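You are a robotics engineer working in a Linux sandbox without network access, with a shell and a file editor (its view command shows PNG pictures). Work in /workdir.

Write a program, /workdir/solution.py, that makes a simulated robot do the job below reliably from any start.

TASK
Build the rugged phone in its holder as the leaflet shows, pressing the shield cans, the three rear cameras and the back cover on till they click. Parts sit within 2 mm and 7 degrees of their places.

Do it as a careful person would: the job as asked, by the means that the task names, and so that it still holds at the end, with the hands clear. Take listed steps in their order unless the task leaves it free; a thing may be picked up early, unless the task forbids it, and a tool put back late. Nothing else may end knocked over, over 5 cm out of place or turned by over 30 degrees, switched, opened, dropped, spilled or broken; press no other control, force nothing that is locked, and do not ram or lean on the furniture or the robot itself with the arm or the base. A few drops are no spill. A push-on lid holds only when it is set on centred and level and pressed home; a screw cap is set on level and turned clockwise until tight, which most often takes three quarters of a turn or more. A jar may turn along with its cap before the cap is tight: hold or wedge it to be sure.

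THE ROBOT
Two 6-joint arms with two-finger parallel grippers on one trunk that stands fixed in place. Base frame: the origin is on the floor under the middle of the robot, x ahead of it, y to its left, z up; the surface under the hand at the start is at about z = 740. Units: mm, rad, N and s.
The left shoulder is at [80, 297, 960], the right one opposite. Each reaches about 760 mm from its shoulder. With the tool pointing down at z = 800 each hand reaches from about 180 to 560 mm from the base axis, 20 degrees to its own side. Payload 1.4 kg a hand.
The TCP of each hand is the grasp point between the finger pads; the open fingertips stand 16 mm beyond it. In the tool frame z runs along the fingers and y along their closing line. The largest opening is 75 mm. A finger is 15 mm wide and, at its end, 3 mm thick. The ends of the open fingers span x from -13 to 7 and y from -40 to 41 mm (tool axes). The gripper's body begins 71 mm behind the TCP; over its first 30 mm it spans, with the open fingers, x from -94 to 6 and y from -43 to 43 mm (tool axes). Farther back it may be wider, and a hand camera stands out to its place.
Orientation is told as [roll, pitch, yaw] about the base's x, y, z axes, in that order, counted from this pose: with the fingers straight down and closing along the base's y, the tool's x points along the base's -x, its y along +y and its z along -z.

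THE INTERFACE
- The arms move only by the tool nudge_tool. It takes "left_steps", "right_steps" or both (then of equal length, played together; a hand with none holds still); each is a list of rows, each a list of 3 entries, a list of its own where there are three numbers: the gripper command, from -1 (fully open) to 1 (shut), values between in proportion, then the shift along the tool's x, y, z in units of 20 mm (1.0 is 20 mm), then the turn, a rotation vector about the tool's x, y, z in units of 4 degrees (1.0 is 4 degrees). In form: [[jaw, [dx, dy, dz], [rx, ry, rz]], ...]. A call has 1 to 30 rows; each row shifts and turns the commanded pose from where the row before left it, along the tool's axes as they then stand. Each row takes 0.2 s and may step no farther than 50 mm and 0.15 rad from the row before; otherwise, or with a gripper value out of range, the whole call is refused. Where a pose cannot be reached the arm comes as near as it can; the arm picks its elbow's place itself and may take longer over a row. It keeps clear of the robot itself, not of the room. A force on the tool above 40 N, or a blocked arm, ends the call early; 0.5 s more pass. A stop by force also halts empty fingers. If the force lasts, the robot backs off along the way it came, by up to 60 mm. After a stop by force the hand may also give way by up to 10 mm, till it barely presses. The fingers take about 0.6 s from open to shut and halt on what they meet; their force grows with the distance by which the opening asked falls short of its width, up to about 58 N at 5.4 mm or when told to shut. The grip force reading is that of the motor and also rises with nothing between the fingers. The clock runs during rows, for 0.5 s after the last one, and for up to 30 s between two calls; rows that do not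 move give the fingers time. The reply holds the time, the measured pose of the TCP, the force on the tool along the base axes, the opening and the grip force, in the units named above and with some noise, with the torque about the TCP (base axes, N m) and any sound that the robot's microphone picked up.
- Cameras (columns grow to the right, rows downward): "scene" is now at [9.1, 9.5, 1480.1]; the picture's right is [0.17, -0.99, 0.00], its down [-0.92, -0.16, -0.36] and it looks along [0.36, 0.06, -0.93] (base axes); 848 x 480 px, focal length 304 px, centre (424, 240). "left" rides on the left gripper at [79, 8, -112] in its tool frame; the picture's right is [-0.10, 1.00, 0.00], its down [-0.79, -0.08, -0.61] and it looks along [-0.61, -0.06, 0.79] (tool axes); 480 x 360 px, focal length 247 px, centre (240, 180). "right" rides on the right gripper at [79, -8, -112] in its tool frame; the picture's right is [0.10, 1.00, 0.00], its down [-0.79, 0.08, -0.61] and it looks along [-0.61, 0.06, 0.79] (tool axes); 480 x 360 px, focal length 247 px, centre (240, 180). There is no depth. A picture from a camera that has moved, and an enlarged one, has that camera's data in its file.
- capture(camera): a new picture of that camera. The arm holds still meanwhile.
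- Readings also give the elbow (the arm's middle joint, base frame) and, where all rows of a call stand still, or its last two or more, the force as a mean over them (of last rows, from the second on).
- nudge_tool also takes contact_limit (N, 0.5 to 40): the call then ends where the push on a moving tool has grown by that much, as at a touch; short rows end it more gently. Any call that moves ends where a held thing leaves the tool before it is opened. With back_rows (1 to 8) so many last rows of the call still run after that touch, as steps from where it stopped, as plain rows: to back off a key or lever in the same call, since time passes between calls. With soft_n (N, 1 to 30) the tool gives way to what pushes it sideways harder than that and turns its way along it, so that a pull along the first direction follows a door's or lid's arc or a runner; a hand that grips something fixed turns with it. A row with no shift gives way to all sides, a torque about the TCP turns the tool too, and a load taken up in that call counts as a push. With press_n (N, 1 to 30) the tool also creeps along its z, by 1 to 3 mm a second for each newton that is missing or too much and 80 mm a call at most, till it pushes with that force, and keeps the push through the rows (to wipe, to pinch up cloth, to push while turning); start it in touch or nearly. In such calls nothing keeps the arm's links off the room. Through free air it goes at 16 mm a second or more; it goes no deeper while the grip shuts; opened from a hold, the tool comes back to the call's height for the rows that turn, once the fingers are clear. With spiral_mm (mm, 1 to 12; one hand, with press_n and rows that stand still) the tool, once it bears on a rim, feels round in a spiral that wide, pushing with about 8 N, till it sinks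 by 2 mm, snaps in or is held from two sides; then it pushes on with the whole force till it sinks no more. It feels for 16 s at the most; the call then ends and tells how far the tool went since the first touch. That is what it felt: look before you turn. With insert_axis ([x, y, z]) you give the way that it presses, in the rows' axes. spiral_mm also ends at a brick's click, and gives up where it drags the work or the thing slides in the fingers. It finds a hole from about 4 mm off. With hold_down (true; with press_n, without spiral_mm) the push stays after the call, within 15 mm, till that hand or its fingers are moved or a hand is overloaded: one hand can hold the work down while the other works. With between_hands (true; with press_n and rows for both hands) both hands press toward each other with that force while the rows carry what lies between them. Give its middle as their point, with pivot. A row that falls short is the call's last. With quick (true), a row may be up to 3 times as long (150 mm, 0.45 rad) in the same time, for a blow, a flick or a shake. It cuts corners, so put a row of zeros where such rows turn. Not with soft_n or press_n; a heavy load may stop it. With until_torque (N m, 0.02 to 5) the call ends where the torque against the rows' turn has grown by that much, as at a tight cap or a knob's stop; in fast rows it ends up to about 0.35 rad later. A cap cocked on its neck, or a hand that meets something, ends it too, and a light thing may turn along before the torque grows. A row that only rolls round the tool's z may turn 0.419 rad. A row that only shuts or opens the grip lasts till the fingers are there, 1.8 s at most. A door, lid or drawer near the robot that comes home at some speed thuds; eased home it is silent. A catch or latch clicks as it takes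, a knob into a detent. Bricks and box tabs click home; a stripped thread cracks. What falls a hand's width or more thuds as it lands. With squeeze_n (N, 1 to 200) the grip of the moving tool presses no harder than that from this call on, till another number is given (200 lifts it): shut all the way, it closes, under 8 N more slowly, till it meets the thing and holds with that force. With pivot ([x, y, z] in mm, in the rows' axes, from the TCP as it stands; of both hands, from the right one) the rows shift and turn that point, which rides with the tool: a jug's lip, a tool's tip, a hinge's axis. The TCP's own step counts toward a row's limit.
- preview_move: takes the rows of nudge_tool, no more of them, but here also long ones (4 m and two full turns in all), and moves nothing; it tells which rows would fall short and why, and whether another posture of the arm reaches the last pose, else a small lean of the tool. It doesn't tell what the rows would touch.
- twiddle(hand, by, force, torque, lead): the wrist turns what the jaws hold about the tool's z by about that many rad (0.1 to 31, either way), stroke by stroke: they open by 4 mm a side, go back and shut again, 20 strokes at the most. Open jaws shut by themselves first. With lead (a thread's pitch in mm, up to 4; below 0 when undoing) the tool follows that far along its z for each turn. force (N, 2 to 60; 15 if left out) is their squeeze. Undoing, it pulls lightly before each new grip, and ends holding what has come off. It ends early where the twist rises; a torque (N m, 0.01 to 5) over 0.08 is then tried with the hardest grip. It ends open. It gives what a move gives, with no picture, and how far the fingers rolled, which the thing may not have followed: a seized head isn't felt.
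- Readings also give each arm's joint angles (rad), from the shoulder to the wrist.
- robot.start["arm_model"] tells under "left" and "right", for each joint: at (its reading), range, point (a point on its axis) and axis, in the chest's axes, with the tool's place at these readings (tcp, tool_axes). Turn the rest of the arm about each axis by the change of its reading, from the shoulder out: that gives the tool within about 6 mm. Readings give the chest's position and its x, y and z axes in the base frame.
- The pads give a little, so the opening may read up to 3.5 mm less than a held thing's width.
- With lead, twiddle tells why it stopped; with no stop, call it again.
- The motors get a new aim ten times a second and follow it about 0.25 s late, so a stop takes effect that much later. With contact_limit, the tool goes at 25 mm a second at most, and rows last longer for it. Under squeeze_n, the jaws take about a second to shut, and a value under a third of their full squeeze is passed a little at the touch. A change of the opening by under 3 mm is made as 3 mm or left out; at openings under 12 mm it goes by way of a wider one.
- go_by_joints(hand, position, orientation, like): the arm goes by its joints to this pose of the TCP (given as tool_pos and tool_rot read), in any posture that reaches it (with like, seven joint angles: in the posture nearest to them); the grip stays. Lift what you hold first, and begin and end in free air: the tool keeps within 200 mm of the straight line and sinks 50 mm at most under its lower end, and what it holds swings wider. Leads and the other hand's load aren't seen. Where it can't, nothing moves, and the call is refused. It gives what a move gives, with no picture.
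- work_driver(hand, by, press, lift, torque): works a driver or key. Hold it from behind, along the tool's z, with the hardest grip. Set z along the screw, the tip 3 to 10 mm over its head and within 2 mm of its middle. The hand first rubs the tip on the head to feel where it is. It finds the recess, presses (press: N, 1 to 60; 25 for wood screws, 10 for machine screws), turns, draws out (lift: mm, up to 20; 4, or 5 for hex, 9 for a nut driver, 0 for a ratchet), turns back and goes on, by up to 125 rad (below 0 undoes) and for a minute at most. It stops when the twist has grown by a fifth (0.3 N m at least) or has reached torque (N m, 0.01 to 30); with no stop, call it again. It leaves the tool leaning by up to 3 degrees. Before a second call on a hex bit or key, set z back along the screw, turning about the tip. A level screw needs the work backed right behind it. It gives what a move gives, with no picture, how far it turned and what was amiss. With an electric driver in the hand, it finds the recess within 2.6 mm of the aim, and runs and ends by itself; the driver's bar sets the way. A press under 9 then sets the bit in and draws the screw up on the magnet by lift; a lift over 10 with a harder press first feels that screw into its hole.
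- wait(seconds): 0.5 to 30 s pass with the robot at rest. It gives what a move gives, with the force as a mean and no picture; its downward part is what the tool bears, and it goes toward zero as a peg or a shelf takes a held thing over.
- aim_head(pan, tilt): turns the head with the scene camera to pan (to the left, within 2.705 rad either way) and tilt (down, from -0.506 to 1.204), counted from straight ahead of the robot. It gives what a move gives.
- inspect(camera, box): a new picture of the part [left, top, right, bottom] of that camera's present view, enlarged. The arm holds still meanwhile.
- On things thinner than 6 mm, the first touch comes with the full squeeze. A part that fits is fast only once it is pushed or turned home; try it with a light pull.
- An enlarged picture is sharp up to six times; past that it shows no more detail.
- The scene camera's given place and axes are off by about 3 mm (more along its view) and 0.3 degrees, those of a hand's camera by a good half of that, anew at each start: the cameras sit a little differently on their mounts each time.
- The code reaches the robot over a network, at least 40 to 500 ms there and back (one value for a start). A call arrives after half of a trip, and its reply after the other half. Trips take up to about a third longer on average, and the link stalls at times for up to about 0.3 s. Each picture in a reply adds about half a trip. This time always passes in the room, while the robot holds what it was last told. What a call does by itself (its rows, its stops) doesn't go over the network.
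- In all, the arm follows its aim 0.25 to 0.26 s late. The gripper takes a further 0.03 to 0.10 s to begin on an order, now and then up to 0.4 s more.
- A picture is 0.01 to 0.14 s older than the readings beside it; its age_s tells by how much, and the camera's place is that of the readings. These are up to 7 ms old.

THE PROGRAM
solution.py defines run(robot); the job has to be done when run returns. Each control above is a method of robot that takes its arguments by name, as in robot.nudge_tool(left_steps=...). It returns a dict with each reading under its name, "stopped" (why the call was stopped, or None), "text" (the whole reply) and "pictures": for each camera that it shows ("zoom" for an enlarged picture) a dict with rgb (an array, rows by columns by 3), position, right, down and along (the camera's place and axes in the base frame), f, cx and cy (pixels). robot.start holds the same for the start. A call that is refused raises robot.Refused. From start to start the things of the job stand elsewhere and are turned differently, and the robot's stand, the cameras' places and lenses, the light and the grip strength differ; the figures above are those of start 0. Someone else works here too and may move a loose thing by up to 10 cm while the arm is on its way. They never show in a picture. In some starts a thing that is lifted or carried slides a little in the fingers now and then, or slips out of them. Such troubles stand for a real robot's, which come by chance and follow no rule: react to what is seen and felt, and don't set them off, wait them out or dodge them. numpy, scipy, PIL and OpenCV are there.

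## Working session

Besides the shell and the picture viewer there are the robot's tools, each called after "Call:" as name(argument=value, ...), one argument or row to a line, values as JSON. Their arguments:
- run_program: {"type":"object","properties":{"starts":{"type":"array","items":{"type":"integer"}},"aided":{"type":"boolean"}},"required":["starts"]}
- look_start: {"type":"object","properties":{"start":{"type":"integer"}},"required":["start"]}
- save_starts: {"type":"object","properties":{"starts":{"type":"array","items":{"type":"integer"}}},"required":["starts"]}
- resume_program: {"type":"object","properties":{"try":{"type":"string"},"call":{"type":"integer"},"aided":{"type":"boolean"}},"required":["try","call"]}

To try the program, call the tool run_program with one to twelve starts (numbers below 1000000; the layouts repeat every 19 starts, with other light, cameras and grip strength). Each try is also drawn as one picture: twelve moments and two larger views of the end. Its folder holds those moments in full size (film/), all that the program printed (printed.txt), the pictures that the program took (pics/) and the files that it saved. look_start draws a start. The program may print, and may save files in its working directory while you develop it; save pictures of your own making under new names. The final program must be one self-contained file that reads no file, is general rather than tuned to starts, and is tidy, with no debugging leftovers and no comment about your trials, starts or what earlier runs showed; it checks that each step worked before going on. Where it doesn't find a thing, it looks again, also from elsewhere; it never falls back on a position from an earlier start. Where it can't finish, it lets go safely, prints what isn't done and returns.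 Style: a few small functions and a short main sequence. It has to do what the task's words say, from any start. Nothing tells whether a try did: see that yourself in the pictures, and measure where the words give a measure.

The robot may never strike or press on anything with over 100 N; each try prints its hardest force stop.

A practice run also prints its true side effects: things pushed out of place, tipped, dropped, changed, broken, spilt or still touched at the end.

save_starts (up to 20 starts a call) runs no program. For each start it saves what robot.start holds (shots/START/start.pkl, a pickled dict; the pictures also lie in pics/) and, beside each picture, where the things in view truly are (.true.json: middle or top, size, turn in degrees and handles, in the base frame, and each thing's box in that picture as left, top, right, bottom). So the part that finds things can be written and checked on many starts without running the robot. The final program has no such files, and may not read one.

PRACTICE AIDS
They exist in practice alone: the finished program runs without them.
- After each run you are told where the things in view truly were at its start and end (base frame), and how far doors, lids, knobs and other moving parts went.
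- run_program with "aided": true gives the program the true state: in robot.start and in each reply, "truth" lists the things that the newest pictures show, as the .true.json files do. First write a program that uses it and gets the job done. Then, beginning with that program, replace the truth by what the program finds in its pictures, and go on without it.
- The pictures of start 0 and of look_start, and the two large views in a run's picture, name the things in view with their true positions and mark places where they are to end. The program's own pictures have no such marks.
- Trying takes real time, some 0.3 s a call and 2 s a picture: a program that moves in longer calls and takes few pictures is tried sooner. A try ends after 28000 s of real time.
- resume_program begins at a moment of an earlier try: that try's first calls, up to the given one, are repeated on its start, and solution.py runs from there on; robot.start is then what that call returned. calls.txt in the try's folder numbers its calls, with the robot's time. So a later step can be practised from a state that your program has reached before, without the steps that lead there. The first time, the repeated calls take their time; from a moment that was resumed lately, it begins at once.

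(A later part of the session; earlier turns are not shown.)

```bash
cd /workdir && cat src/f_plan.py src/g_job.py
```

```text
# ---------------------------------------------------------------- planning

TILTS = np.arange(-30, 41, 5)
GAPS = (22, 12, 8, 5, 3.5)
SPOTS = np.array([(x, y, 0.0) for x in range(-200, 81, 20) for y in range(-320, 321, 20)])


def above(T, height):
    return pose((0, 0, height)) @ T


def extent(name):
    """A part's size along x and y, and its height."""
    solids = np.asarray(SHAPES[name])
    return np.r_[2 * (np.abs(solids[:, :2]) + solids[:, 2:4]).max(0), solids[:, 5].max()]


def patch(size, step):
    """Points all over a rectangle round the origin."""
    return np.array([(x, y, 0) for x in np.linspace(-size[0] / 2, size[0] / 2, int(size[0] / step) + 2)
                     for y in np.linspace(-size[1] / 2, size[1] / 2, int(size[1] / step) + 2)])


def heights(things, points):
    """The top of whatever stands under each point."""
    top = np.full(len(points), -8.0)
    for solids, T in things:
        local = carry(inv(T), points)
        solids = np.asarray(solids)
        solids = solids[((solids[:, :2] + solids[:, 2:4] > local[:, :2].min(0)) & (solids[:, :2] - solids[:, 2:4] < local[:, :2].max(0))).all(1)]
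        beyond = np.maximum(np.abs(local[:, None, :2] - solids[:, :2]) - solids[:, 2:4] + solids[:, 6:7], 0)
        inside = np.linalg.norm(beyond, axis=2) <= solids[:, 6]
        top = np.maximum(top, np.where(inside, points[:, 2:] + solids[:, 5] - local[:, 2:], -8).max(1, initial=-8))
    return top


def bare(things, points, overhang=0):
    """Whether only the mat lies under the points, or the table up to so many mm beside the mat."""
    return (np.abs(points - MAT_MIDDLE)[:, :2] < np.add(MAT_SHAPE[0][2:4], overhang)).all() and heights(things, points).max() < 0.5


def overlap(things, hand, width, gap):
    """How much higher the hand has to be for its fingers to clear the things while they open from a width by a gap."""
    points = []
    for z in (0, 1.5, 3, 5, 8, 12):
        far, thick = (np.interp(z, FINGER[:, 0], FINGER[:, k]) for k in (1, 2))
        points += [(x, s * (width / 2 + y), z) for x in np.linspace(-5.5, far + 0.5, 9) for s in SIDES
                   for y in np.linspace(0.4, thick + gap / 2 + 0.3, 7)]
    points = carry(hand, points)
    return (heights(things, points) - points[:, 2]).max()


def strain(arm, hands):
    """What it costs an arm to work at each of the poses: infinite where it can't."""
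    q, short = arm.angles(np.array(hands))
    room = np.minimum(q - arm.range[0], arm.range[1] - q)
    # How far ahead of the robot the camera and the gripper's body stay.
    ahead = (flat(*arm.errors[9:]) @ np.array(hands) @ np.transpose([(-77, 0, 128, 1), (78, 0, 100, 1)]))[:, 0].min(1)
    cost = (np.maximum(0.35 - room, 0) * (1, 1, 20, 10, 10, 5)).sum(1) + 0.05 * np.maximum(230 - ahead, 0)
    return np.where((short < 0.5) & (room.min(1) > 0.1) & (ahead > 100), cost, np.inf)


class Grip:
    """A way to hold a part: the arm, the hand's pose and its level axes in the part's frame, the part's width there, and the cost."""

    def __init__(self, arm, name, yaw, tilt, shift):
        _, _, widths, low = PARTS[name]
        self.arm, self.name, self.yaw, self.tilt, self.width = arm, name, yaw, tilt, widths[int(yaw % 180 == 0)]
        # The fingertips' lowest corner, and how far from the part's middle it goes for the pads to bear evenly.
        corner, ahead = (-5, -np.interp(tilt, (0, 10, 20, 35), (6.5, 5, 3.5, 2))) if tilt >= 0 else (8, 7 + 0.28 * tilt)
        self.axes = flat(0, 0, low, yaw) @ pose((-shift, 0, 0))
        self.hand = self.axes @ hand_pose((ahead, 0, 0), 0, tilt) @ pose((-corner, 0, 0))
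        self.cost, self.gaps, self.held = ((tilt - 7) / 14) ** 2 + (shift / 20) ** 2, [GAPS[0], GAPS[1]], None

    def make_room(self, ends, things):
        """Chooses how far to open at the source (0) and the goal (1), and holds higher where the fingers need it."""
        raised = 0
        for end, T in ends.items():
            # At the goal the fingers may come to rest on firm things; else they have to clear everything.
            near = [(solids, above(at, -1.1 if end and any(solids is firm for firm in FIRM) else 0.3))
                    for solids, at in (*things, (SHAPES[self.name], T))]
            options = [(max(overlap(near, T @ self.hand, self.width, gap - 2 * end), 0), gap) for gap in np.minimum(GAPS[end:], 75 - self.width)]
            lift, self.gaps[end] = min(options, key=lambda option: 6 * option[0] + (15, 6)[end] / option[1])
            raised, self.cost = max(raised, lift), self.cost + (15, 6)[end] / self.gaps[end] - 0.5
        self.hand, self.cost = above(self.hand, raised), self.cost + 6 * raised if raised < 1.2 else np.inf


def best_grip(arm, name, yaw, ends, things):
    """The best grip of an arm on a part from one side, for its source (0), its goal (1) or both."""
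    grips = [Grip(arm, name, yaw, tilt, shift) for tilt in TILTS for shift in ((0, 18) if name in LONG else (0,))]
    for grip, cost in zip(grips, sum(strain(arm, [T @ grip.hand for grip in grips]) for T in ends.values())):
        grip.cost += cost
    best, least = None, np.inf
    for grip in sorted(grips, key=lambda grip: grip.cost):
        if grip.cost < least:
            grip.make_room(ends, things)
        if grip.cost < least and (0 not in ends or arm.can_go(ends[0] @ grip.hand)):
            best, least = grip, grip.cost
    return best


def good_grips(arms, name, ends, things):
    """The best grips on a part from its different sides, the best of all first."""
    yaws = [yaw for yaw in range(0, 360, 30 if name in ROUND else 90) if PARTS[name][2][yaw % 180 == 0]]
    return sorted(filter(None, (best_grip(arm, name, yaw, ends, things) for arm in arms for yaw in yaws)), key=lambda grip: grip.cost)[:6]


def stopover(arms, name, grips, near, goal, things):
    """The cost, the one of the grips, and the free place on the mat near a point that are best for taking a part on to its goal."""
    size = extent(name)[:2] + 24
    spots = sorted(SPOTS[::2], key=lambda spot: np.linalg.norm(spot - near) + np.linalg.norm(spot - goal[:3, 3]))
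    spots = [spot for spot in spots if bare(things, spot + patch([size.min()] * 2, 7))][:24]
    places = [T for spot in spots for yaw in range(0, 360, 15) for T in [flat(*spot, yaw)] if bare(things, carry(T, patch(size, 7)), size.max() / 4)]
    legs = [grips, good_grips(arms, name, {1: goal}, things)]
    if not (places and all(legs)):
        return np.inf, None, None
    first, second = (np.array([grip.cost + strain(grip.arm, [T @ grip.hand for T in places]) for grip in leg]) for leg in legs)
    costs = first + second.min(0)
    grip, place = np.unravel_index(costs.argmin(), costs.shape)
    return costs.min(), grips[grip], places[place]


def plan(arms, name, source, goal, things, aside=False):
    """The grip for a part and where to put it: at its goal, or at a stopover if that is asked for or no one grip does well at both ends."""
    best = [(np.inf, None, None)] if aside else [(grip.cost, grip, goal) for grip in good_grips(arms, name, {0: source, 1: goal}, things)]
    if not best or best[0][0] > 4 and (aside or name not in THIN):
        cost, grip, place = stopover(arms, name, good_grips(arms, name, {0: source}, things), source[:3, 3], goal, things)
        best.append((cost + 3, grip, place))
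    cost, grip, place = min(best, key=lambda option: option[0])
    if cost == np.inf:
        raise Failed('no grip suits the ' + name)
    return grip, place


def best_hand(arms, point, spot, tilts=TILTS):
    """The arm and the hand's pose that best bring a spot of the hand's frame to a point."""
    turns = np.array([(yaw, tilt) for yaw in range(-180, 180, 15) for tilt in tilts])
    hands = [hand_pose(point, yaw, tilt) @ pose(np.negative(spot)) for yaw, tilt in turns]
    costs = np.array([strain(arm, hands) + (((turns - (0, 8)) / (150, 9)) ** 2).sum(1) for arm in arms])
    for arm, hand in zip(*np.unravel_index(np.argsort(costs, axis=None)[:40], costs.shape)):
        if costs[arm, hand] < np.inf and arms[arm].can_go(hands[hand]):
            return arms[arm], hands[hand]
    raise Failed('a place is out of reach')


# ---------------------------------------------------------------- finding

# How far a part may be from where it is expected, along and about its axes.
RESTING, LEFT, LOOSE = (3, 3, 0.05, 0.3, 0.3, 8), (1, 1, 0.2, 2, 2, 3), (6, 6, 6, 12, 12, 8)
STATIONS = [np.array([x, y, 0]) for x in (-150, 0) for y in (-260, -90, 90, 260)]


class Bench:
    """The arms, what lies where in the mat frame, and the grip on the part that is in a hand."""

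    def __init__(self, robot):
        self.robot, self.arms = robot, [Arm(robot, side) for side in ('left', 'right')]
        self.grip = self.just_found = None
        self.where = {name: kit_place(name) for name in KIT}

    def things(self, *skip):
        return [(solids, np.eye(4)) for solids in (BOARD, HOLDER, FRAME)] + [(SHAPES[name], T) for name, T in self.where.items() if name not in skip]

    def goal(self, name):
        place, base = PARTS[name][:2]
        return (self.where[base] if base else np.eye(4)) @ pose(place)

    def in_place(self, name):
        off = inv(self.goal(name)) @ self.where[name]
        return np.hypot(*off[:2, 3]) < 1.8 and -2.5 < off[2, 3] < 1.9 + (name in CLICKS) and lean_of(off) < 6 and abs(yaw_of(off)) < 6

    def take(self, arm):
        """Gets an arm ready to work over the mat, with the other one out of its way."""
        for other in self.arms:
            if other is not arm:
                other.park()
        if not arm.calibrated:
            calibrate(self, arm)


def kit_place(name):
    x, y, _, _, yaw = KIT[name]
    return flat(x, y, FOAM, yaw)


def find_mat(bench):
    """Finds the mat with the scene camera, or else with a hand's, and tells the arms where it is."""
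    for camera, lean in (('scene', 0.1), ('scene', 0.5), ('left', 4), ('right', 4)):
        picture = bench.robot.capture(camera=camera)['pictures'][camera]
        view = View(picture, camera_pose(picture))
        guess = search(BOARD + HOLDER + FRAME, view, [], (480, 0, 748), 420, 0.3, 3)[1]
        mat, share = locate(BOARD + HOLDER + FRAME, guess, [view], [], (10, 10, 1, lean, lean, 2))
        say('mat', camera, mat[:3, 3], round(yaw_of(mat), 2), round(share, 2))
        for arm in bench.arms:
            arm.park()
        if share > 0.35:
            for arm in bench.arms:
                arm.errors[9:] = *mat[:3, 3], yaw_of(mat)
            return
    raise Failed('the mat is not in sight')


def calibrate(bench, arm):
    """Takes an arm's first bearings from high up, then checks its camera's mount over bare mat."""
    point = np.array([-60, 130 if arm.side == 'left' else -130, 90])
    hand, arm.jaw = best_hand([arm], point, (0, 0, 0))[1], 75
    arm.go(hand)
    arm.look(bench.things())
    say('first look', arm.side, np.array(arm.share), arm.errors)
    hand = pose((0, 0, 36), hand[:3, :3])
    eye, tips = carry(hand, arm.mount[:3, 3]), carry(hand, FINGERTIPS)
    behind = np.vstack([eye + (tip - eye) * eye[2] / (eye[2] - tip[2]) + patch((40, 36), 8) for tip in tips])
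    spots = [spot for spot in sorted(SPOTS, key=lambda spot: np.linalg.norm(spot - point)) if bare(bench.things(), spot + behind)]
    hands = [pose(spot) @ hand for spot in spots]
    for k in np.argsort(strain(arm, hands).round(), kind='stable')[:12:3]:
        arm.go(hands[k])
        arm.look(bench.things())
        if arm.calibrate():
            say('mount', arm.side, hands[k][:3, 3], step_of(inv(arm.camera) @ arm.mount)[:3], np.array(arm.share))
            arm.look(bench.things())
            return
    raise Failed('the fingertips are not clear in the pictures')


def look_at(bench, arm, name, T):
    """A wide and an enlarged view of a part that is expected at a pose."""
    size = extent(name)
    return arm.look(bench.things(name), [(SHAPES[name], T)], (carry(T, (0, 0, size[2] / 2)), max(70, 1.4 * size.max())))


def go_over(bench, point, spot):
    """Takes an open hand to where a point lies at a spot of the hand's frame, and gives its arm."""
    arm, hand = best_hand(bench.arms, point, spot)
    bench.take(arm)
    arm.jaw = 75
    arm.go(hand)
    return arm


def survey(bench, name, point):
    """Looks down round a point from high up, and gives the pose of the best match for a part."""
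    view = go_over(bench, point, (35, 0, -210)).look(bench.things(), close=(point, 380))[1]
    score, T = search(SHAPES[name], view, bench.things(), point, 160, 1.3, 6)
    say('  search', name, point, round(score, 3), T[:3, 3], round(yaw_of(T)))
    if score < 0.12:
        raise Lost('nothing here looks like the ' + name)
    ray = T[:3, 3] - view.T[:3, 3]
    return pose(ray / ray[2] * max(heights(bench.things(), T[None, :3, 3])[0], 0)) @ T


def examine(bench, name, guess, last):
    """Looks at a loose part from two sides and gives its pose: of those that look alike, the one nearest to its last."""
    solids, others = SHAPES[name], bench.things()
    views = join(look_at(bench, go_over(bench, guess[:3, 3], (-10, 40 * s, -55)), name, guess) for s in SIDES)
    starts = [guess @ pose(rotation=turn('xyz', *lean, yaw)) for lean in ((0, 0), (20, 0), (-20, 0), (0, 9), (0, -9)) for yaw in (0, 180)]
    found = [locate(solids, guess, views[1::2], others, LEFT)] + [locate(solids, T, views[1::2], others, LOOSE, 15) for T in starts]
    T = max(found, key=lambda match: match[1] + evidence(solids, match[0], views[1::2], others))[0]
    found = [locate(solids, T @ flat(0, 0, 0, yaw), views, others, LOOSE) for yaw in range(0, 360, 90)]
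    T, share = max(found, key=lambda match: match[1] - abs(yaw_of(inv(last) @ match[0])) / 3000)
    ground = heights(others, carry(T, patch(extent(name)[:2] - 2, 4)))
    say('   examined', name, np.array([t[1] for t in found]), T[:3, 3], round(yaw_of(T), 1), 'lean', round(lean_of(T), 1), 'evidence', round(evidence(solids, T, views[1::2], others), 2), 'ground', np.percentile(ground, (20, 100)))
    needed = 0.5 if np.linalg.norm((T - last)[:3, 3]) < 5 else 0.8
    if evidence(solids, T, views[1::2], others) < max(0.03, needed - share) or share < 0.2 or T[2, 3] < np.percentile(ground, 20) - 2.5:
        raise Lost('this is not the ' + name)
    if lean_of(T) < 3 + 40 / extent(name).max() and abs(T[2, 3] - ground.max()) < 1.5:
        T, share = locate(solids, flat(*T[:2, 3], ground.max(), yaw_of(T)), views, others, RESTING)
        say('   level', round(share, 2), T[:3, 3], round(yaw_of(T), 1))
    return T


def find(bench, name, last, likely=False):
    """Searches for a part till it has been seen closely: at its last place if that is likely, round it, then all over the mat."""
    bench.where.pop(name, None)
    near = last[:3, 3] * (1, 1, 0)
    for point in [None] * likely + sorted([near, *STATIONS], key=lambda point: np.linalg.norm(point - near)):
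        try:
            bench.where[name] = examine(bench, name, last if point is None else survey(bench, name, point), last)
            bench.just_found = name
            return
        except Failed as why:
            say('  not found:', why)
    raise Failed('the %s is not to be found' % name)


def see(bench, arm, name, spread):
    """Looks at a part where it was last known to be. Tells whether it is there, and notes just where."""
    solids, T, others = SHAPES[name], bench.where[name], bench.things(name)
    views = look_at(bench, arm, name, T)
    near, far = (locate(solids, T, views, others, spread, reach) for reach in (0, 5))
    found, share = far if far[1] > max(near[1] + 0.12, 0.45) else near
    say('    see', np.array(arm.share), round(near[1], 2), brief(inv(T) @ near[0]), *(('|', round(far[1], 2), brief(inv(T) @ far[0])) if far[1] > near[1] + 0.05 else ()), *(('ev', round(evidence(solids, found, views[1:], others), 2)) if share < 0.45 else ()))
    there = share > 0.45 or evidence(solids, found, views[1:], others) > 0.4
    bench.where[name] = found if there else T
    return there


# ---------------------------------------------------------------- handling

def pick(bench, grip):
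    """Takes a part into the hand."""
    arm, name = grip.arm, grip.name
    bench.take(arm)
    arm.jaw = min(grip.width + grip.gaps[0], 75)
    arm.go(above(bench.where[name] @ grip.hand, 14))
    sure, bench.just_found = bench.just_found == name, None
    for attempt in range(8):
        if not (see(bench, arm, name, RESTING) or attempt or sure):
            raise Lost('the %s is not where it was' % name)
        if arm.settle(bench.where[name] @ grip.hand, np.array([1.2, 2, 0.45]) * (1 + attempt / 9)):
            break
    else:
        raise Failed('the fingers do not get round the ' + name)
    bench.grip, grip.held = grip, inv(grip.hand)
    arm.grip(0, squeeze_n=30)
    # The fingers have centred the part between them, and squared it unless it is round.
    off = step_of(inv(grip.axes) @ grip.hand @ inv(arm.pose()) @ bench.where[name] @ grip.axes)
    grip.held = inv(grip.hand) @ grip.axes @ step_pose(off * (1, 0, 1, 1, 1, name in ROUND)) @ inv(grip.axes)
    say('  gripped', round(arm.width, 2), 'of', grip.width, 'in hand', off[:3], np.degrees(off[3:]))
    if not -3.5 < arm.width - grip.width < 1:
        raise Lost('the fingers missed the ' + name)


def see_held(bench, grip):
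    """Checks that the part is still in the hand, and gives its pose by a fresh look."""
    arm = grip.arm
    if arm.width < grip.width - 3.5:
        raise Lost('the %s has slipped out' % grip.name)
    look_at(bench, arm, grip.name, arm.pose() @ grip.held)
    return arm.pose() @ grip.held


def put(bench, grip, goal):
    """Carries the held part to a goal and lowers it there, anew till it has gone all the way down."""
    arm, name, target, refusals = grip.arm, grip.name, goal @ inv(grip.held), 0
    rim = max(heights(bench.things(name), carry(goal, patch(extent(name)[:2] + 4, 1.5))).max() - goal[2, 3], 0)
    seated = 2.3 if name in CLICKS else max(overlap(bench.things(name), target, grip.width, 0) + 1, 1.7)
    arm.go(above(target, rim + 8), CARRY + max(PARTS[name][3] - 3, 0))
    see_held(bench, grip)
    for attempt in range(12):
        arm.settle(above(target, rim + 3.5), (1.3, 1.3, 1.5), 3)
        arm.bear(above(target, 0.5), 4)
        off = inv(goal) @ see_held(bench, grip)
        aside = np.abs(off[:2, 3]).max()
        say('  down', attempt, 'rim', round(rim, 1), round(seated, 1), np.array(arm.share), brief(off), 'F', arm.force, 'snapped' * arm.snapped, 'width', arm.width)
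        if arm.snapped or goal[2, 3] <= FOAM or -2.5 < off[2, 3] < seated and aside < 1.4:
            return
        refusals += aside < 1
        if refusals == 3:
            break
    raise Failed('the %s does not seat' % name)


def release(bench):
    """Lets go of the held part and lifts the hand off it."""
    grip, bench.grip = bench.grip, None
    arm = grip.arm
    bench.where[grip.name] = arm.pose() @ grip.held
    arm.send(arm.bearing(arm.q, [1, 0]))
    arm.grip(min(max(grip.width, arm.width) + grip.gaps[1], 75))
    arm.lift(14)


def lay_aside(bench):
    """After a mishap: lets go of what a hand still holds, on a free place if it can, and else right under the hand."""
    grip = bench.grip
    arm, name, things = grip.arm, grip.name, bench.things(grip.name)
    if arm.width > 2.5:
        T = arm.pose() @ grip.held
        with suppress(Failed):
            if abs(T[2, 3] - bench.where[name][2, 3]) > 3 or np.linalg.norm((T - bench.where[name])[:2, 3]) > 8:
                cost, _, place = (0, grip, kit_place(name)) if name in THIN else stopover(bench.arms, name, [grip], T[:3, 3], bench.goal(name), things)
                say('  laying aside', name, cost, place is not None and place[:3, 3])
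                if cost < np.inf:
                    put(bench, grip, place)
        T = arm.pose() @ grip.held
        with suppress(Failed):
            arm.bear(above(arm.pose(), min(heights(things, carry(T, patch(extent(name)[:2] - 4, 2))).max() - T[2, 3], 0)), 2)
    with suppress(Failed):
        release(bench)


def move(bench, name, aside=False):
    """Takes a part to its goal, or one leg toward it. After a mishap it finds the part again instead."""
    try:
        grip, place = plan(bench.arms, name, bench.where[name], bench.goal(name), bench.things(name), aside)
        say(name, grip.arm.side, grip.yaw, grip.tilt, 'cost', round(grip.cost, 2), grip.gaps, '' if place[2, 3] > FOAM else ('via', place[:3, 3], yaw_of(place)), 'clock', grip.arm.reply['clock'])
        pick(bench, grip)
        put(bench, grip, place)
        release(bench)
        # Let go, a part sinks to its seat; one that has yet to click stays a little above it.
        T, fitted = bench.where[name], place[2, 3] > FOAM
        bench.where[name] = flat(*T[:2, 3], place[2, 3] + 1.2 * (fitted and name in CLICKS and not grip.arm.snapped), yaw_of(T))
        if not see(bench, grip.arm, name, LEFT) or fitted and not bench.in_place(name):
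            say('  left', brief(inv(place) @ bench.where[name]))
            raise Lost('the %s lies amiss' % name)
        say('  left', brief(inv(place) @ bench.where[name]))
    except Failed as why:
        say('FAILED', name, why, [(arm.side, arm.width) for arm in bench.arms], bench.grip is not None)
        if bench.grip:
            lay_aside(bench)
        find(bench, name, bench.where[name], likely=True)


def press(bench, name):
    """Presses on a part with the shut fingers, harder and harder, till it clicks."""
    arm, hand = best_hand(bench.arms, carry(bench.where[name], (0, 0, extent(name)[2])), (-5, 0, 0), TILTS[TILTS > 0])
    bench.take(arm)
    arm.jaw = 0
    arm.go(above(hand, 10))
    look_at(bench, arm, name, bench.where[name])
    for _ in range(4):
        arm.settle(above(hand, 4), (1.5, 1.5, 1.5), 3)
        arm.bear(hand, 3)
        say('  on', arm.miss(hand))
        if np.hypot(*arm.miss(hand)[:2]) < 2:
            break
    arm.click()


# ---------------------------------------------------------------- the job

def uncover(bench, name):
    """Lays aside on the mat whatever leans on a part."""
    for other in 3 * list(bench.where):
        T = bench.where[other]
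        if other != name and lean_of(T) > 3 and (heights([(SHAPES[name], bench.where[name])], carry(T, patch(extent(other)[:2] + 4, 3))) > 0).any():
            say('clearing', other)
            move(bench, other, aside=True)


def fit_part(bench, name):
    """Puts one part in its place in the phone, and clicks it in if it is of that kind."""
    uncover(bench, name)
    for arm in bench.arms:
        arm.snapped = False
    for _ in range(10):
        move(bench, name)
        if bench.in_place(name) and name not in CLICKS:
            return
        if bench.in_place(name) and not any(arm.snapped for arm in bench.arms):
            with suppress(Failed):
                press(bench, name)
        if name in CLICKS and any(arm.snapped for arm in bench.arms):
            bench.where[name] = bench.goal(name)
            return
        say('AGAIN', name, brief(inv(bench.goal(name)) @ bench.where[name]))
    raise Failed('the %s does not go in' % name)


def run(robot):
    bench, todo = Bench(robot), list(PARTS)
    try:
        find_mat(bench)
        bracket = bench.where.pop('camera bracket')
        find(bench, 'back cover', pose(2 * MAT_MIDDLE))
        find(bench, 'camera bracket', bracket)
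        while todo:
            fit_part(bench, todo[0])
            say('DONE', todo[0], round(time.time() - T0))
            todo.pop(0)
    except (Failed, robot.Refused) as why:
        print('Stopped because %s. Not fitted: %s.' % (why, ', '.join(todo)))
        say('GAVE UP', why)
        if bench.grip:
            lay_aside(bench)
    for arm in bench.arms:
        with suppress(Failed):
            arm.park()
```

```bash
cd /workdir && cat dev/pre.py dev/hooks.py dev/e20.py dev/t17.py dev/t30.py dev/ev.sh dev/lg.sh dev/tl.py dev/show.py
```

```text
import pickle
ORG={0:(410,86),1:(560,-64),2:(510,-14),3:(410,-14),4:(460,86),5:(460,86),6:(510,-14),7:(460,86),8:(460,36),9:(510,86),10:(410,86),11:(460,-14),12:(560,136),13:(410,86),14:(510,36),15:(510,-14),16:(460,36),17:(510,136),18:(510,86)}
np.set_printoptions(precision=2,suppress=True,linewidth=200)
def say(*a):
    with open('log.txt','a') as f: print(*a,file=f)
def kit_things(skip=()):
    return [(BOARD,np.eye(4)),(HOLDER,np.eye(4)),(FRAME,np.eye(4))]+[(SHAPES[n],flat(k[0],k[1],FOAM,k[4])) for n,k in KIT.items() if n in SHAPES and n not in skip and n!='camera bracket']
def true_origin(robot):
    t={x['name']:x for x in robot.start['truth']}
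    k=[n for n in ('earpiece','main board','loudspeaker','charging coil','sim reader','large camera','port guard') if n in t][0]
    O=np.array(t[k]['centre'])-[*KIT[k][:2],0]; O[2]=748
    return O
import time
T0=time.time()
def draw(view,edges,s=2,reach=3):
    im=cv2.resize(view.rgb.astype(np.uint8)[...,::-1],None,fx=s,fy=s,interpolation=cv2.INTER_CUBIC)
    m=cv2.resize(view.free,im.shape[1::-1],interpolation=cv2.INTER_NEAREST)==0
    im[m]=im[m]//2+np.array([60,0,60],np.uint8)
    for e in edges:
        if not len(e.points): continue
        f,st=peaks(e.responses(reach),np.zeros(len(e.points)),1.0)
        for p,ok in zip(view.pixels(e.points),(st>.35)&(abs(f)<1.2)):
            cv2.circle(im,tuple(np.rint(((p+.5)*s-.5)*16).astype(int)),16,(0,255,0) if ok else (0,0,255),-1,cv2.LINE_AA,4)
    return im
_locate=locate; COUNT=[0]
def locate(solids,guess,views,others,spread,reach=0,axes=np.eye(4)):
    T,share=_locate(solids,guess,views,others,spread,reach,axes)
    if reach: return T,share
    COUNT[0]+=1
    name=[n for n in SHAPES if SHAPES[n] is solids]
    pickle.dump(dict(name=name,guess=guess,T=T,share=share,spread=spread,reach=reach,axes=axes,others=[(np.asarray(s,np.float32),t) for s,t in others],views=[dict(jpg=cv2.imencode('.png',v.rgb.astype(np.uint8))[1],f=v.f,centre=v.centre,enlarged=v.enlarged,free=cv2.imencode('.png',v.free)[1],T=v.T) for v in views]),open('loc%03d.pkl'%COUNT[0],'wb'))
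    with open('log.txt','a') as f: f.write('[%d]'%COUNT[0])
    return T,share
def brief(T):
    s=step_of(T); return '%s %s'%(s[:3],np.degrees(s[3:]).round(1))
_search=search
def search(solids,view,known,*a):
    COUNT[0]+=1; v=view
    pickle.dump(dict(name=[n for n in SHAPES if SHAPES[n] is solids],args=a,others=[(np.asarray(s,np.float32),t) for s,t in known],views=[dict(jpg=cv2.imencode('.png',v.rgb.astype(np.uint8))[1],f=v.f,centre=v.centre,enlarged=True,free=cv2.imencode('.png',v.free)[1],T=v.T)]),open('loc%03d.pkl'%COUNT[0],'wb'))
    with open('log.txt','a') as f: f.write('[%d]'%COUNT[0])
    return _search(solids,view,known,*a)
def resumed(robot,start,upto,extra={}):
    """A bench at a later moment: the parts before upto lie in the phone."""
    first=pickle.load(open('/workdir/shots/%d/start.pkl'%(start%19),'rb'))
    now=dict(robot.start); now['arm_model']=first['arm_model']; pics={}
    for side in ('left','right'):
        pics[side]=robot.capture(camera=side)['pictures'][side]
    now['pictures']=pics
    now.update({k:v for k,v in robot.wait(seconds=0.5).items() if k!='pictures'}); robot.start=now
    bench=Bench(robot)
    for arm in bench.arms: arm.errors[9:12]=*ORG[start%19],748; arm.jaw=arm.width
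    bench.where.pop('camera bracket')
    for name in list(PARTS)[:list(PARTS).index(upto) if upto else None]: bench.where[name]=bench.goal(name)
    bench.where.update(extra)
    return bench
_run=run
def run(robot):
    cap=robot.capture
    def capture(**k):
        r=cap(**k)
        if 'truth' in r:
            with open('truth.pkl','ab') as f: pickle.dump((COUNT[0],r['clock'] if 'clock' in r else None,r['truth']),f)
        return r
    try: robot.capture=capture
    except Exception as e: say('no hook',e)
    _run(robot)
def run(robot):
    bench=resumed(robot,20,'camera bracket')
    for name,side in (('small camera',1),('small camera',0),('short shield can',1),('large camera',0)):
        arms=bench.arms; 
        arm, hand = best_hand([arms[side]], carry(bench.where[name], (0, 0, extent(name)[2])), (-5, 0, 0), TILTS[TILTS > 0])
        say(name,arm.side,yaw_of(hand),lean_of(hand))
        bench.take(arm); arm.jaw=0; arm.snapped=False
        arm.go(above(hand, 10))
        look_at(bench, arm, name, bench.where[name])
        arm.settle(above(hand, 4), (1.5, 1.5, 1.5), 3)
        arm.bear(hand, 3); say('  on', arm.miss(hand))
        arm.click()
exec(open('/workdir/dev/lib.py').read())
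BR={0:(-194,197,-20),1:(-154,355,93),2:(-156,341,157),3:(-171,247,78),4:(-81,145,175),5:(-22,338,-64),6:(-215,200,-35),7:(-178,342,118),8:(-161,260,-106),9:(-172,184,122),10:(-201,140,-126),11:(-170,285,-139),12:(-19,315,120),13:(-190,258,178),14:(-46,177,73),15:(-161,295,136),16:(-176,339,47),17:(-179,203,135),18:(-182,219,-129)}
class Fake:
    Refused=KeyError
    def __init__(s,n): s.start=pickle.load(open('/workdir/shots/%d/start.pkl'%n,'rb'))
    def go_by_joints(s,**k): return s.start
    def preview_move(s,**k): return {'text':''}
def fake_arms(n):
    r=Fake(n); arms=[Arm(r,'left'),Arm(r,'right')]
    for a in arms: a.errors[9:12]=[*ORG[n],748]
    return arms
if __name__=='__main__':
  for n in map(int,sys.argv[1:]):
    arms=fake_arms(n); where={k:flat(x,y,FOAM,yaw) for k,(x,y,_,_,yaw) in KIT.items()}
    where['camera bracket']=pickle.load(open('/workdir/dev/brt.pkl','rb')).get(n,flat(*BR[n][:2],0,BR[n][2]+90)); where['back cover']=flat(-150,0,0,37*n)
    out=[]; t=time.time()
    for name in PARTS:
        place,base=PARTS[name][:2]; goal=(where[base] if base else np.eye(4))@pose(place)
        things=[(BOARD,np.eye(4)),(HOLDER,np.eye(4)),(FRAME,np.eye(4))]+[(SHAPES[k],T) for k,T in where.items() if k!=name]
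        txt=name[:9]+':'
        for leg in range(3):
            try: g,to=plan(arms,name,where[name],goal,things)
            except Failed as e: txt+='FAIL'; where[name]=goal; break
            txt+='%s%d/%d c%.1f g%g,%g'%(g.arm.side[0],g.yaw,g.tilt,g.cost,*g.gaps); where[name]=to
            if to is goal: break
            txt+=' VIA(%d,%d,%d) '%(*to[:2,3],yaw_of(to))
        out.append(txt)
    print(n,round(time.time()-t),' | '.join(out))
# planner with joint errors
exec(open('/workdir/dev/t17.py').read().split("if __name__")[0])
names=sys.argv[2].split(',') if len(sys.argv)>2 else list(PARTS)
for n in map(int,sys.argv[1].split(',')):
  res={k:[] for k in names}
  for seed in range(8):
    arms=fake_arms(n); rng=np.random.default_rng(seed)
    for a in arms: a.errors[:6]=rng.normal(0,0.03,6)*(seed>0)
    where={k:flat(x,y,FOAM,yaw) for k,(x,y,_,_,yaw) in KIT.items()}
    where['camera bracket']=pickle.load(open('/workdir/dev/brt.pkl','rb')).get(n,flat(*BR[n][:2],0,BR[n][2]+90)); where['back cover']=flat(-150,0,0,[0,120,150,170,188,205,225,250][seed])
    for name in PARTS:
        place,base=PARTS[name][:2]; goal=(where[base] if base else np.eye(4))@pose(place)
        things=[(BOARD,np.eye(4)),(HOLDER,np.eye(4)),(FRAME,np.eye(4))]+[(SHAPES[k],T) for k,T in where.items() if k!=name]
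        txt=''
        for leg in range(3*(name in names)):
            try: g,to=plan(arms,name,where[name],goal,things)
            except Failed as e: txt+='FAIL'; break
            txt+='%s%d/%d%s:%.0f'%(g.arm.side[0],g.yaw,g.tilt,'s%d'%np.hypot(*g.axes[:2,3]) if g.axes[:2,3].any() else '',g.cost); where[name]=to
            if to is goal: break
            txt+='>'
        where[name]=goal
        if name in names: res[name].append(txt)
  for k,v in res.items(): print(n,'%-18s'%k,' '.join(v),flush=True)
#!/bin/bash
# only the notable events of runs
for r in "$@"; do echo "== $r"; sed 's/np.float64//g; s/\(\[[0-9]*\]\)*\(\[[0-9]*\]\)/\2/' /workdir/runs/$r/log.txt | grep -E "FAILED|GAVE|NO BEAR|not found|STOP|down [2-9]|clearing|laying|press.* (25|30) |Trace" | cut -c1-${W:-130} | uniq -c | sed 's/^ *1 //' | head -${N:-25}; done
#!/bin/bash
# short log of a run
sed 's/np.float64//g; s/\(\[[0-9]*\]\)*\(\[[0-9]*\]\)/\2/' /workdir/runs/$1/log.txt | grep -v -E "${2:-first look|tips|^  pick|held share|DONE}" | cut -c1-${3:-150}
# timeline of true moves: tl.py run [names]
import os,pickle,sys,numpy as np
sys.path.insert(0,'/workdir/dev'); exec(open('/workdir/dev/pre.py').read().split('np.set_print')[0])
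run=sys.argv[1]; st=int(run.split('start')[1]); O=np.array([*ORG[st%19],748])
f=open('/workdir/runs/%s/truth.pkl'%run,'rb'); last={}
while True:
    try: n,clock,truth=pickle.load(f)
    except EOFError: break
    seen={}
    for t in truth:
        if sys.argv[2:] and not any(a in t['name'] for a in sys.argv[2:]): continue
        k=t['name']; v=(*(np.array(t['centre'])-O),t.get('yaw',0)+90,t.get('tilt',0))
        if k=='antenna strip':
            k+=str(seen.setdefault(k,0)); seen['antenna strip']+=1
        if k not in last or np.abs(np.subtract(v,last[k])).max()>float(os.environ.get("TH",1.1)): print('[%d]'%n,clock,k,np.array(v).round().astype(int)); last[k]=v
# usage: show.py run n1 n2 ... : draws the located part in the saved views
exec(open('/workdir/dev/lib.py').read())
def loadloc(run,n):
    d=pickle.load(open(glob.glob('/workdir/runs/%s/loc%03d.pkl'%(run if '_' in run else run+'*',int(n)))[0],'rb')); vs=[]
    for v in d['views']:
        w=View(dict(rgb=cv2.imdecode(v['jpg'],1),f=v['f'],cx=v['centre'][0]+.5,cy=v['centre'][1]+.5),v['T'],v.get('enlarged',v['f']>300)); w.free=cv2.imdecode(v['free'],0); vs.append(w)
    d['views']=vs; return d
if __name__=='__main__':
    ims=[]; a=sys.argv[2:]; wide='-w' in a; plain='-p' in a; env='-e' in a
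    for n in [x for x in a if x[0]!='-']:
        d=loadloc(sys.argv[1],n)
        for v in d['views'] if wide else d['views'][-1:]:
            es=[] if plain else [Edges(v,[(SHAPES[d['name'][0]],d['T'])],d['others'])]+([Edges(v,d['others'],[(SHAPES[d['name'][0]],d['T'])])] if env else [])
            im=draw(v,es,s=640/v.rgb.shape[1]); cv2.putText(im,'%s %s %.2f'%(n,d['name'][0],d['share']),(5,18),0,.6,(0,255,255),2); ims.append(im)
    sheet(ims,min(len(ims),2 if len(ims)<5 else 3),'/workdir/v/a.png')
```

```bash
cd /workdir && (time python3 dev/t30.py 1,12 "far antenna strip,camera bracket,port guard,battery" ) 2>&1 | tail -20; python3 dev/t17.py 0 1 12 3 2>&1 | tail
```

```text
1 far antenna strip  r0/30:4 r0/30:4 r0/30:4 r0/30:4 r0/30:4 r0/30:4 r0/30:4 r0/30:4
1 camera bracket     l180/5:3>r0/30:4 l180/5:3>r0/30:4 l180/5:3>r0/30:4 l180/5:3>r0/25:3 l180/5:3>r0/25:3 l180/5:3>r0/30:4 l180/5:3>l0/30:4 l180/5:3>r0/25:4
1 port guard         r0/15:1 r0/15:1 r0/15:1 r0/15:1 r0/15:1 r0/15:1 r0/15:1 r0/15:1
1 battery            r90/30:3 r90/30:4 r90/30:4 r90/30:3 r90/30:3 r90/30:4 r90/30:4 r90/30:3
12 far antenna strip  r0/10:0>l0/20:2 r0/10:0>l0/20:2 r0/10:0>l0/20:2 r0/10:0>l0/20:2 r0/10:0>l0/25:3 r0/10:0>l0/20:2 r0/10:0>l0/20:2 r0/10:0>l0/20:2
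12 camera bracket     l180/10:0>l0/10:1 l180/10:0>l0/15:1 l180/10:0>l0/10:0 l180/10:0>l0/15:1 l180/10:0>l0/15:1 l180/10:0>l0/10:0 l180/10:0>l0/10:0 l180/10:0>l0/10:0
12 port guard         r0/5:0>l0/20:2 r0/5:0>l0/20:2 r0/5:0>l0/20:2 r0/5:0>l0/20:2 r0/5:0>l0/25:2 r0/5:0>l0/20:2 r0/5:0>l0/20:2 r0/5:0>l0/20:2
12 battery            l0/35s18:7>l90/-5:1 l0/35s18:7>l90/-5:2 l0/35s18:7>l270/20:2 l0/35s18:7>l90/-5:2 l0/35s18:7>l90/-5:2 l0/35s18:7>l90/-5:1 l0/35s18:7>l270/20:1 r0/25s18:5>l270/20:2

real	1m7.254s
user	1m7.172s
sys	0m0.092s
0 9 main boar:l0/5 c0.2 g22,12 | headphone:l270/5 c0.6 g22,12 | earpiece:l270/5 c0.5 g22,8 | selfie ca:l270/5 c0.2 g22,12 | long shie:l0/5 c0.2 g22,12 | short shi:l0/5 c0.2 g22,12 | large cam:l270/5 c0.2 g22,12 | medium ca:l270/5 c0.5 g22,8 | small cam:l0/0 c1.1 g22,5 | camera br:l0/-10 c3.3 g22,12 | loudspeak:r90/5 c0.2 g22,12 | vibration:r0/5 c0.2 g22,12 | sim reade:r0/10 c0.2 g22,12 | charge po:r90/5 c0.2 g22,12 | port guar:r90/5 c0.2 g22,12 | far anten:r90/25 c1.8 g22,12 | near ante:r90/5 c0.2 g22,12 | battery:r90/10 c0.4 g21,12 | charging :l240/5 c0.2 g22,12 | back cove:l270/5 c0.2 g22,12
1 14 main boar:l0/30 c4.0 g22,12 | headphone:l0/20 c1.0 g22,12 VIA(0,200,0) l270/30 c2.9 g22,12 | earpiece:l270/40 c7.1 g22,8 | selfie ca:l0/35 c4.9 g22,5 | long shie:l0/30 c2.9 g22,12 | short shi:l180/5 c0.2 g22,12 VIA(-60,140,59) r0/30 c2.9 g22,12 | large cam:l270/35 c4.2 g22,12 | medium ca:l0/30 c3.5 g22,8 | small cam:l0/35 c4.9 g22,5 | camera br:l180/5 c2.5 g5,12 VIA(-160,240,59) r0/30 c3.8 g22,12 | loudspeak:r0/20 c1.3 g22,8 | vibration:r0/20 c1.0 g22,12 | sim reade:r0/20 c1.3 g22,12 | charge po:r90/20 c1.0 g22,12 | port guar:r0/15 c0.5 g22,12 | far anten:r0/30 c4.1 g22,3.5 | near ante:r90/10 c0.4 g22,12 | battery:r90/30 c3.5 g21,12 | charging :r0/20 c1.0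 g22,12 | back cove:l270/10 c0.2 g22,12 VIA(-140,20,0) r90/30 c4.2 g22,12
12 17 main boar:l0/10 c0.3 g22,12 | headphone:l0/25 c1.8 g22,12 VIA(0,200,0) l270/5 c0.2 g22,12 | earpiece:l270/20 c1.3 g22,8 | selfie ca:l0/20 c1.7 g22,5 | long shie:l0/10 c0.2 g22,12 | short shi:l0/15 c0.5 g22,12 | large cam:l270/5 c0.2 g22,12 | medium ca:l90/0 c0.7 g22,8 | small cam:l0/15 c1.2 g22,5 | camera br:l180/10 c0.2 g22,12 VIA(-160,240,105) l0/10 c0.6 g22,12 | loudspeak:r0/25 c1.8 g22,12 VIA(-60,-140,0) l0/20 c1.3 g22,8 | vibration:r0/20 c1.0 g22,12 VIA(-60,-140,0) l0/20 c1.0 g22,12 | sim reade:r0/10 c0.2 g22,12 VIA(-60,-180,0) l0/25 c1.8 g22,12 | charge po:l270/35 c4.2 g22,12 | port guar:r0/5 c0.2 g22,12 VIA(-140,-220,0) l0/20 c2.0 g12,12 | far anten:r0/10 c0.2 g22,12 VIA(-60,-180,-45) l0/20 c2.3 g22,3.5 | near ante:r0/5 c0.2 g22,12 VIA(-120,-120,0) l270/10 c0.2 g22,12 | battery:r0/25 c5.0 g5,12 VIA(-140,-100,89) l270/20 c2.3 g12,12 | charging :l0/15 c0.5 g22,12 | back cove:l270/20 c1.6 g22,12
3 10 main boar:l0/5 c0.2 g22,12 | headphone:l270/5 c0.2 g22,12 | earpiece:l270/5 c0.5 g22,8 | selfie ca:l270/5 c0.2 g22,12 | long shie:l0/5 c0.2 g22,12 | short shi:l0/5 c0.2 g22,12 | large cam:l270/5 c0.2 g22,12 | medium ca:l270/5 c0.5 g22,8 | small cam:l270/5 c0.5 g22,8 | camera br:l180/-5 c3.8 g22,12 VIA(-160,240,-105) l0/5 c0.2 g22,12 | loudspeak:r90/5 c0.2 g22,12 | vibration:r0/5 c0.2 g22,12 | sim reade:r0/5 c0.2 g22,12 | charge po:r90/5 c0.2 g22,12 | port guar:r90/5 c0.2 g22,12 | far anten:r90/5 c0.2 g22,12 | near ante:r90/5 c0.2 g22,12 | battery:r90/5 c0.2 g21,12 | charging :r60/5 c0.2 g22,12 | back cove:l270/0 c2.6 g22,12
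```

Call:
resume_program(
  try="039_start20",
  call=714,
)

```text
start 20: the program ran to its end; ended at 1488 s after 101 calls; force stops 0; side effects: none; picture: runs/040_start20/film.png
truly, at the start (base frame, mm): earpiece middle [603.0, 161.0, 759.0], turned 0.0 degrees; selfie camera middle [603.0, 211.0, 759.0], turned -90.0 degrees; headphone socket middle [603.0, 258.0, 759.0], turned -90.0 degrees; loudspeaker middle [603.0, -319.0, 759.0], turned -90.0 degrees; vibration motor middle [603.0, -379.0, 759.0], turned -90.0 degrees; sim reader middle [538.0, -319.0, 759.0], turned 0.0 degrees; antenna strip middle [548.0, -379.0, 759.0], turned -90.0 degrees; antenna strip middle [503.0, -379.0, 759.0], turned -90.0 degrees; main board middle [563.0, 96.0, 758.0], turned -90.0 degrees; camera bracket middle [406.0, 291.0, 749.0], turned 93.0 degrees; charge port board middle [433.0, -319.0, 758.0], turned -90.0 degrees; port guard middle [433.0, -379.0, 759.0], turned -90.0 degrees; flat battery middle [573.0, -232.0, 760.0], turned -90.0 degrees; charging coil middle [438.0, -234.0, 758.0], turned -90.0 degrees; long shield can middle [533.0, 161.0, 758.0], turned -90.0 degrees; short shield can middle [533.0, 211.0, 758.0], turned 0.0 degrees
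truly, at the end (base frame, mm): earpiece middle [562.0, 11.0, 767.0], turned -91.0 degrees; selfie camera middle [588.0, 11.0, 767.0], turned -90.0 degrees; headphone socket middle [536.0, 11.0, 767.0], turned -90.0 degrees; loudspeaker middle [605.0, -318.0, 759.0], turned -90.0 degrees; vibration motor middle [605.0, -378.0, 759.0], turned -90.0 degrees; sim reader middle [540.0, -318.0, 759.0], turned 0.0 degrees; antenna strip middle [550.0, -378.0, 759.0], turned -90.0 degrees; main board middle [563.0, -16.0, 768.0], turned -91.0 degrees; camera bracket middle [408.0, 293.0, 748.0], turned 94.0 degrees; charge port board middle [435.0, -318.0, 758.0], turned -90.0 degrees; port guard middle [435.0, -378.0, 759.0], turned -90.0 degrees; flat battery middle [575.0, -232.0, 760.0], turned -90.0 degrees; charging coil middle [440.0, -233.0, 758.0], turned -90.0 degrees; long shield can middle [547.0, -26.0, 770.0], turned -91.0 degrees; short shield can middle [577.0, -26.0, 770.0], turned -91.0 degrees; large camera middle [540.0, -9.0, 772.0], turned -90.0 degrees
```

```bash
cd /workdir && cat runs/040_start20/log.txt | cut -c1-170
```

```text
small camera right 29.999999999999993 29.99999999999998
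first look right [0.63] [ -0.    -0.     0.    -0.01   0.03   0.05   0.    -0.    -0.   563.78 -67.18 748.92   0.26]
tips right 0.087 [ 0.19  0.43 -1.33]
mount right [ -80. -180.   36.] [ 0.41 -0.64  1.19] [0.8]
    settle 0 [-5.5   3.2   3.72]
    settle 1 [ 0.02  0.8  -1.71]
    settle 2 [-0.17 -0.72  1.08]
  on [-0.41 -0.41 -0.35]
  press right 7 [-0.84 -0.41 -1.29] F [-2.1  0.3  8.4] False None
  press right 10 [-1.11 -0.59 -2.44] F [-1.6  0.7 11.3] False None
  press right 13 [-2.11 -0.91 -3.87] F [-3.  -1.2 14.5] False None
  press right 16 [-3.39 -1.63 -4.8 ] F [-0.4  1.  18.4] False None
STOP clock: 1368.4
left_tool_pos: [251.5, 399.2, 964.5]
left_tool_rot: [-0.004, 0.005, -0.002]
left_force: [-0.1, 0.1, -0.7]
left_mean force: [0.73, 0.35, 0.2]
left_wrist_torque: [0.01, 0.0, 0.02]
left_width: 16.8
left_gripper_force: 0.0
left_joint angles: [-0.4, -0.054, 0.0, 1.941, 1.262, 1.569, -0.401]
left_elbow: [65.0, 301.9, 1224.1]
right_tool_pos: [587.7, -11.1, 794.4]
right_tool_rot: [0.017, -0.52, 0.581]
right_force: [0.3, -0.7, 4.7]
right_mean force: [-2.26, -0.59, 19.86]
right_wrist_torque: [-0.03, -0.03, 0.05]
right_width: 0.0
right_gripper_force: 31.1
right_joint angles: [0.489, 1.241, 0.0, 0.651, 0.733, 1.508, -0.08]
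right_elbow: [297.8, -173.0, 1045.0]
right joints allow a turn about the tool's z of: [2.094, -1.92]
chest position: [-0.1, -0.1, 959.9]
chest axes: [[1.0, 0.0, 0.0002], [0.0, 1.0, 0.0], [-0.0002, 0.0, 1.0]]
stops so far: 5
stopped in row 5 (right hand): the arm was blocked (hand on something outside); the commanded pose is now the measured one
  risen [ 1.34 -0.66  2.41] [ 2.5  1.2 -1.7]
small camera left -15.000000000000002 35.000000000000014
first look left [0.61] [  0.    -0.     0.    -0.     0.03   0.05   0.    -0.    -0.   565.8  -62.16 748.69  -0.28]
tips left 0.129 [-2.72 -1.54  2.4 ]
mount left [-80. 100.  36.] [-1.79 -0.55 -3.46] [0.6]
    settle 0 [-2.06 -0.62  6.13]
    settle 1 [-1.67 -0.2   0.16]
    settle 2 [ 0.06 -0.75  0.28]
  on [-0.08 -0.64 -0.66]
  press left 7 [-0.9   0.32 -1.64] F [-4.9  1.9  9.1] False None
  press left 10 [-1.37  0.1  -2.36] F [-1.9  0.4 10.9] False None
  press left 13 [-2.31  0.32 -3.89] F [-1.5  0.2 14.7] False None
STOP clock: 1415.6
left_tool_pos: [585.9, -8.7, 794.4]
left_tool_rot: [-0.016, -0.606, -0.323]
left_force: [0.8, 0.2, 0.9]
left_mean force: [-0.89, -0.02, 17.64]
left_wrist_torque: [-0.03, -0.02, 0.03]
left_width: 0.0
left_gripper_force: 41.8
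left_joint angles: [0.548, 1.168, 0.0, 0.829, 0.55, 1.682, 0.185]
left_elbow: [284.2, 163.1, 1064.0]
right_tool_pos: [245.2, -393.5, 958.8]
right_tool_rot: [0.033, 0.0, 0.047]
right_force: [-0.2, -0.1, -0.4]
right_mean force: [-0.24, 0.3, -0.05]
right_wrist_torque: [0.01, -0.04, 0.02]
right_width: 0.0
right_gripper_force: 31.4
right_joint angles: [-0.4, -0.08, 0.0, 1.986, 1.248, 1.541, -0.447]
right_elbow: [59.0, -300.2, 1223.1]
left joints allow a turn about the tool's z of: [2.269, -1.92]
chest position: [0.0, -0.1, 959.9]
chest axes: [[1.0, 0.0, 0.0], [0.0, 1.0, 0.0], [0.0, 0.0, 1.0]]
stops so far: 6
stopped in row 5 (left hand): the arm was blocked (hand on something outside); the commanded pose is now the measured one
  risen [0.58 0.86 4.31] [-1.6  1.7 -2.2]
short shield can right 0.0 29.999999999999993
    settle 0 [ 1.06 -0.06  8.67]
    settle 1 [0.27 0.26 0.76]
  on [ 1.2   0.22 -0.84]
  press right 7 [-0.61 -0.09 -1.64] F [-5.  -2.9  8.5] False None
  press right 10 [-1.21  0.07 -2.24] F [ 2.1  2.4 13. ] False None
  press right 13 [-1.82 -0.25 -3.05] F [-1.2  0.  15.2] False None
  press right 16 [-3.41 -0.77 -4.18] F [-2.5 -0.6 18.3] False None
  press right 19 [-5.43 -1.61 -6.73] F [-1.3  0.5 21. ] False None
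  risen [-2.2   0.71  2.  ] [-7.3 -4.2 -0.4]
large camera left -29.999999999999996 24.99999999999999
    settle 0 [ 0.9  -0.96  8.25]
    settle 1 [ 0.39 -0.58  0.29]
  on [-0.6  -0.33 -0.52]
  press left 7 [-0.66  0.27 -1.11] F [-2.9  1.2  7.8] False None
  press left 10 [-1.21  0.45 -1.92] F [-0.4 -0.9 11.9] False None
  press left 13 [-1.85  0.66 -2.93] F [-1.   0.7 14.3] False None
  press left 16 [-3.13  0.91 -3.96] F [-2.6  2.  16.6] False None
  press left 19 [-3.57  1.53 -4.77] F [-1.1  0.  20.4] False None
  press left 22 [-5.66  2.79 -7.31] F [-1.4  1.  23. ] False None
  risen [-2.44  0.29  2.15] [-5.9  3.8 -1.2]
```

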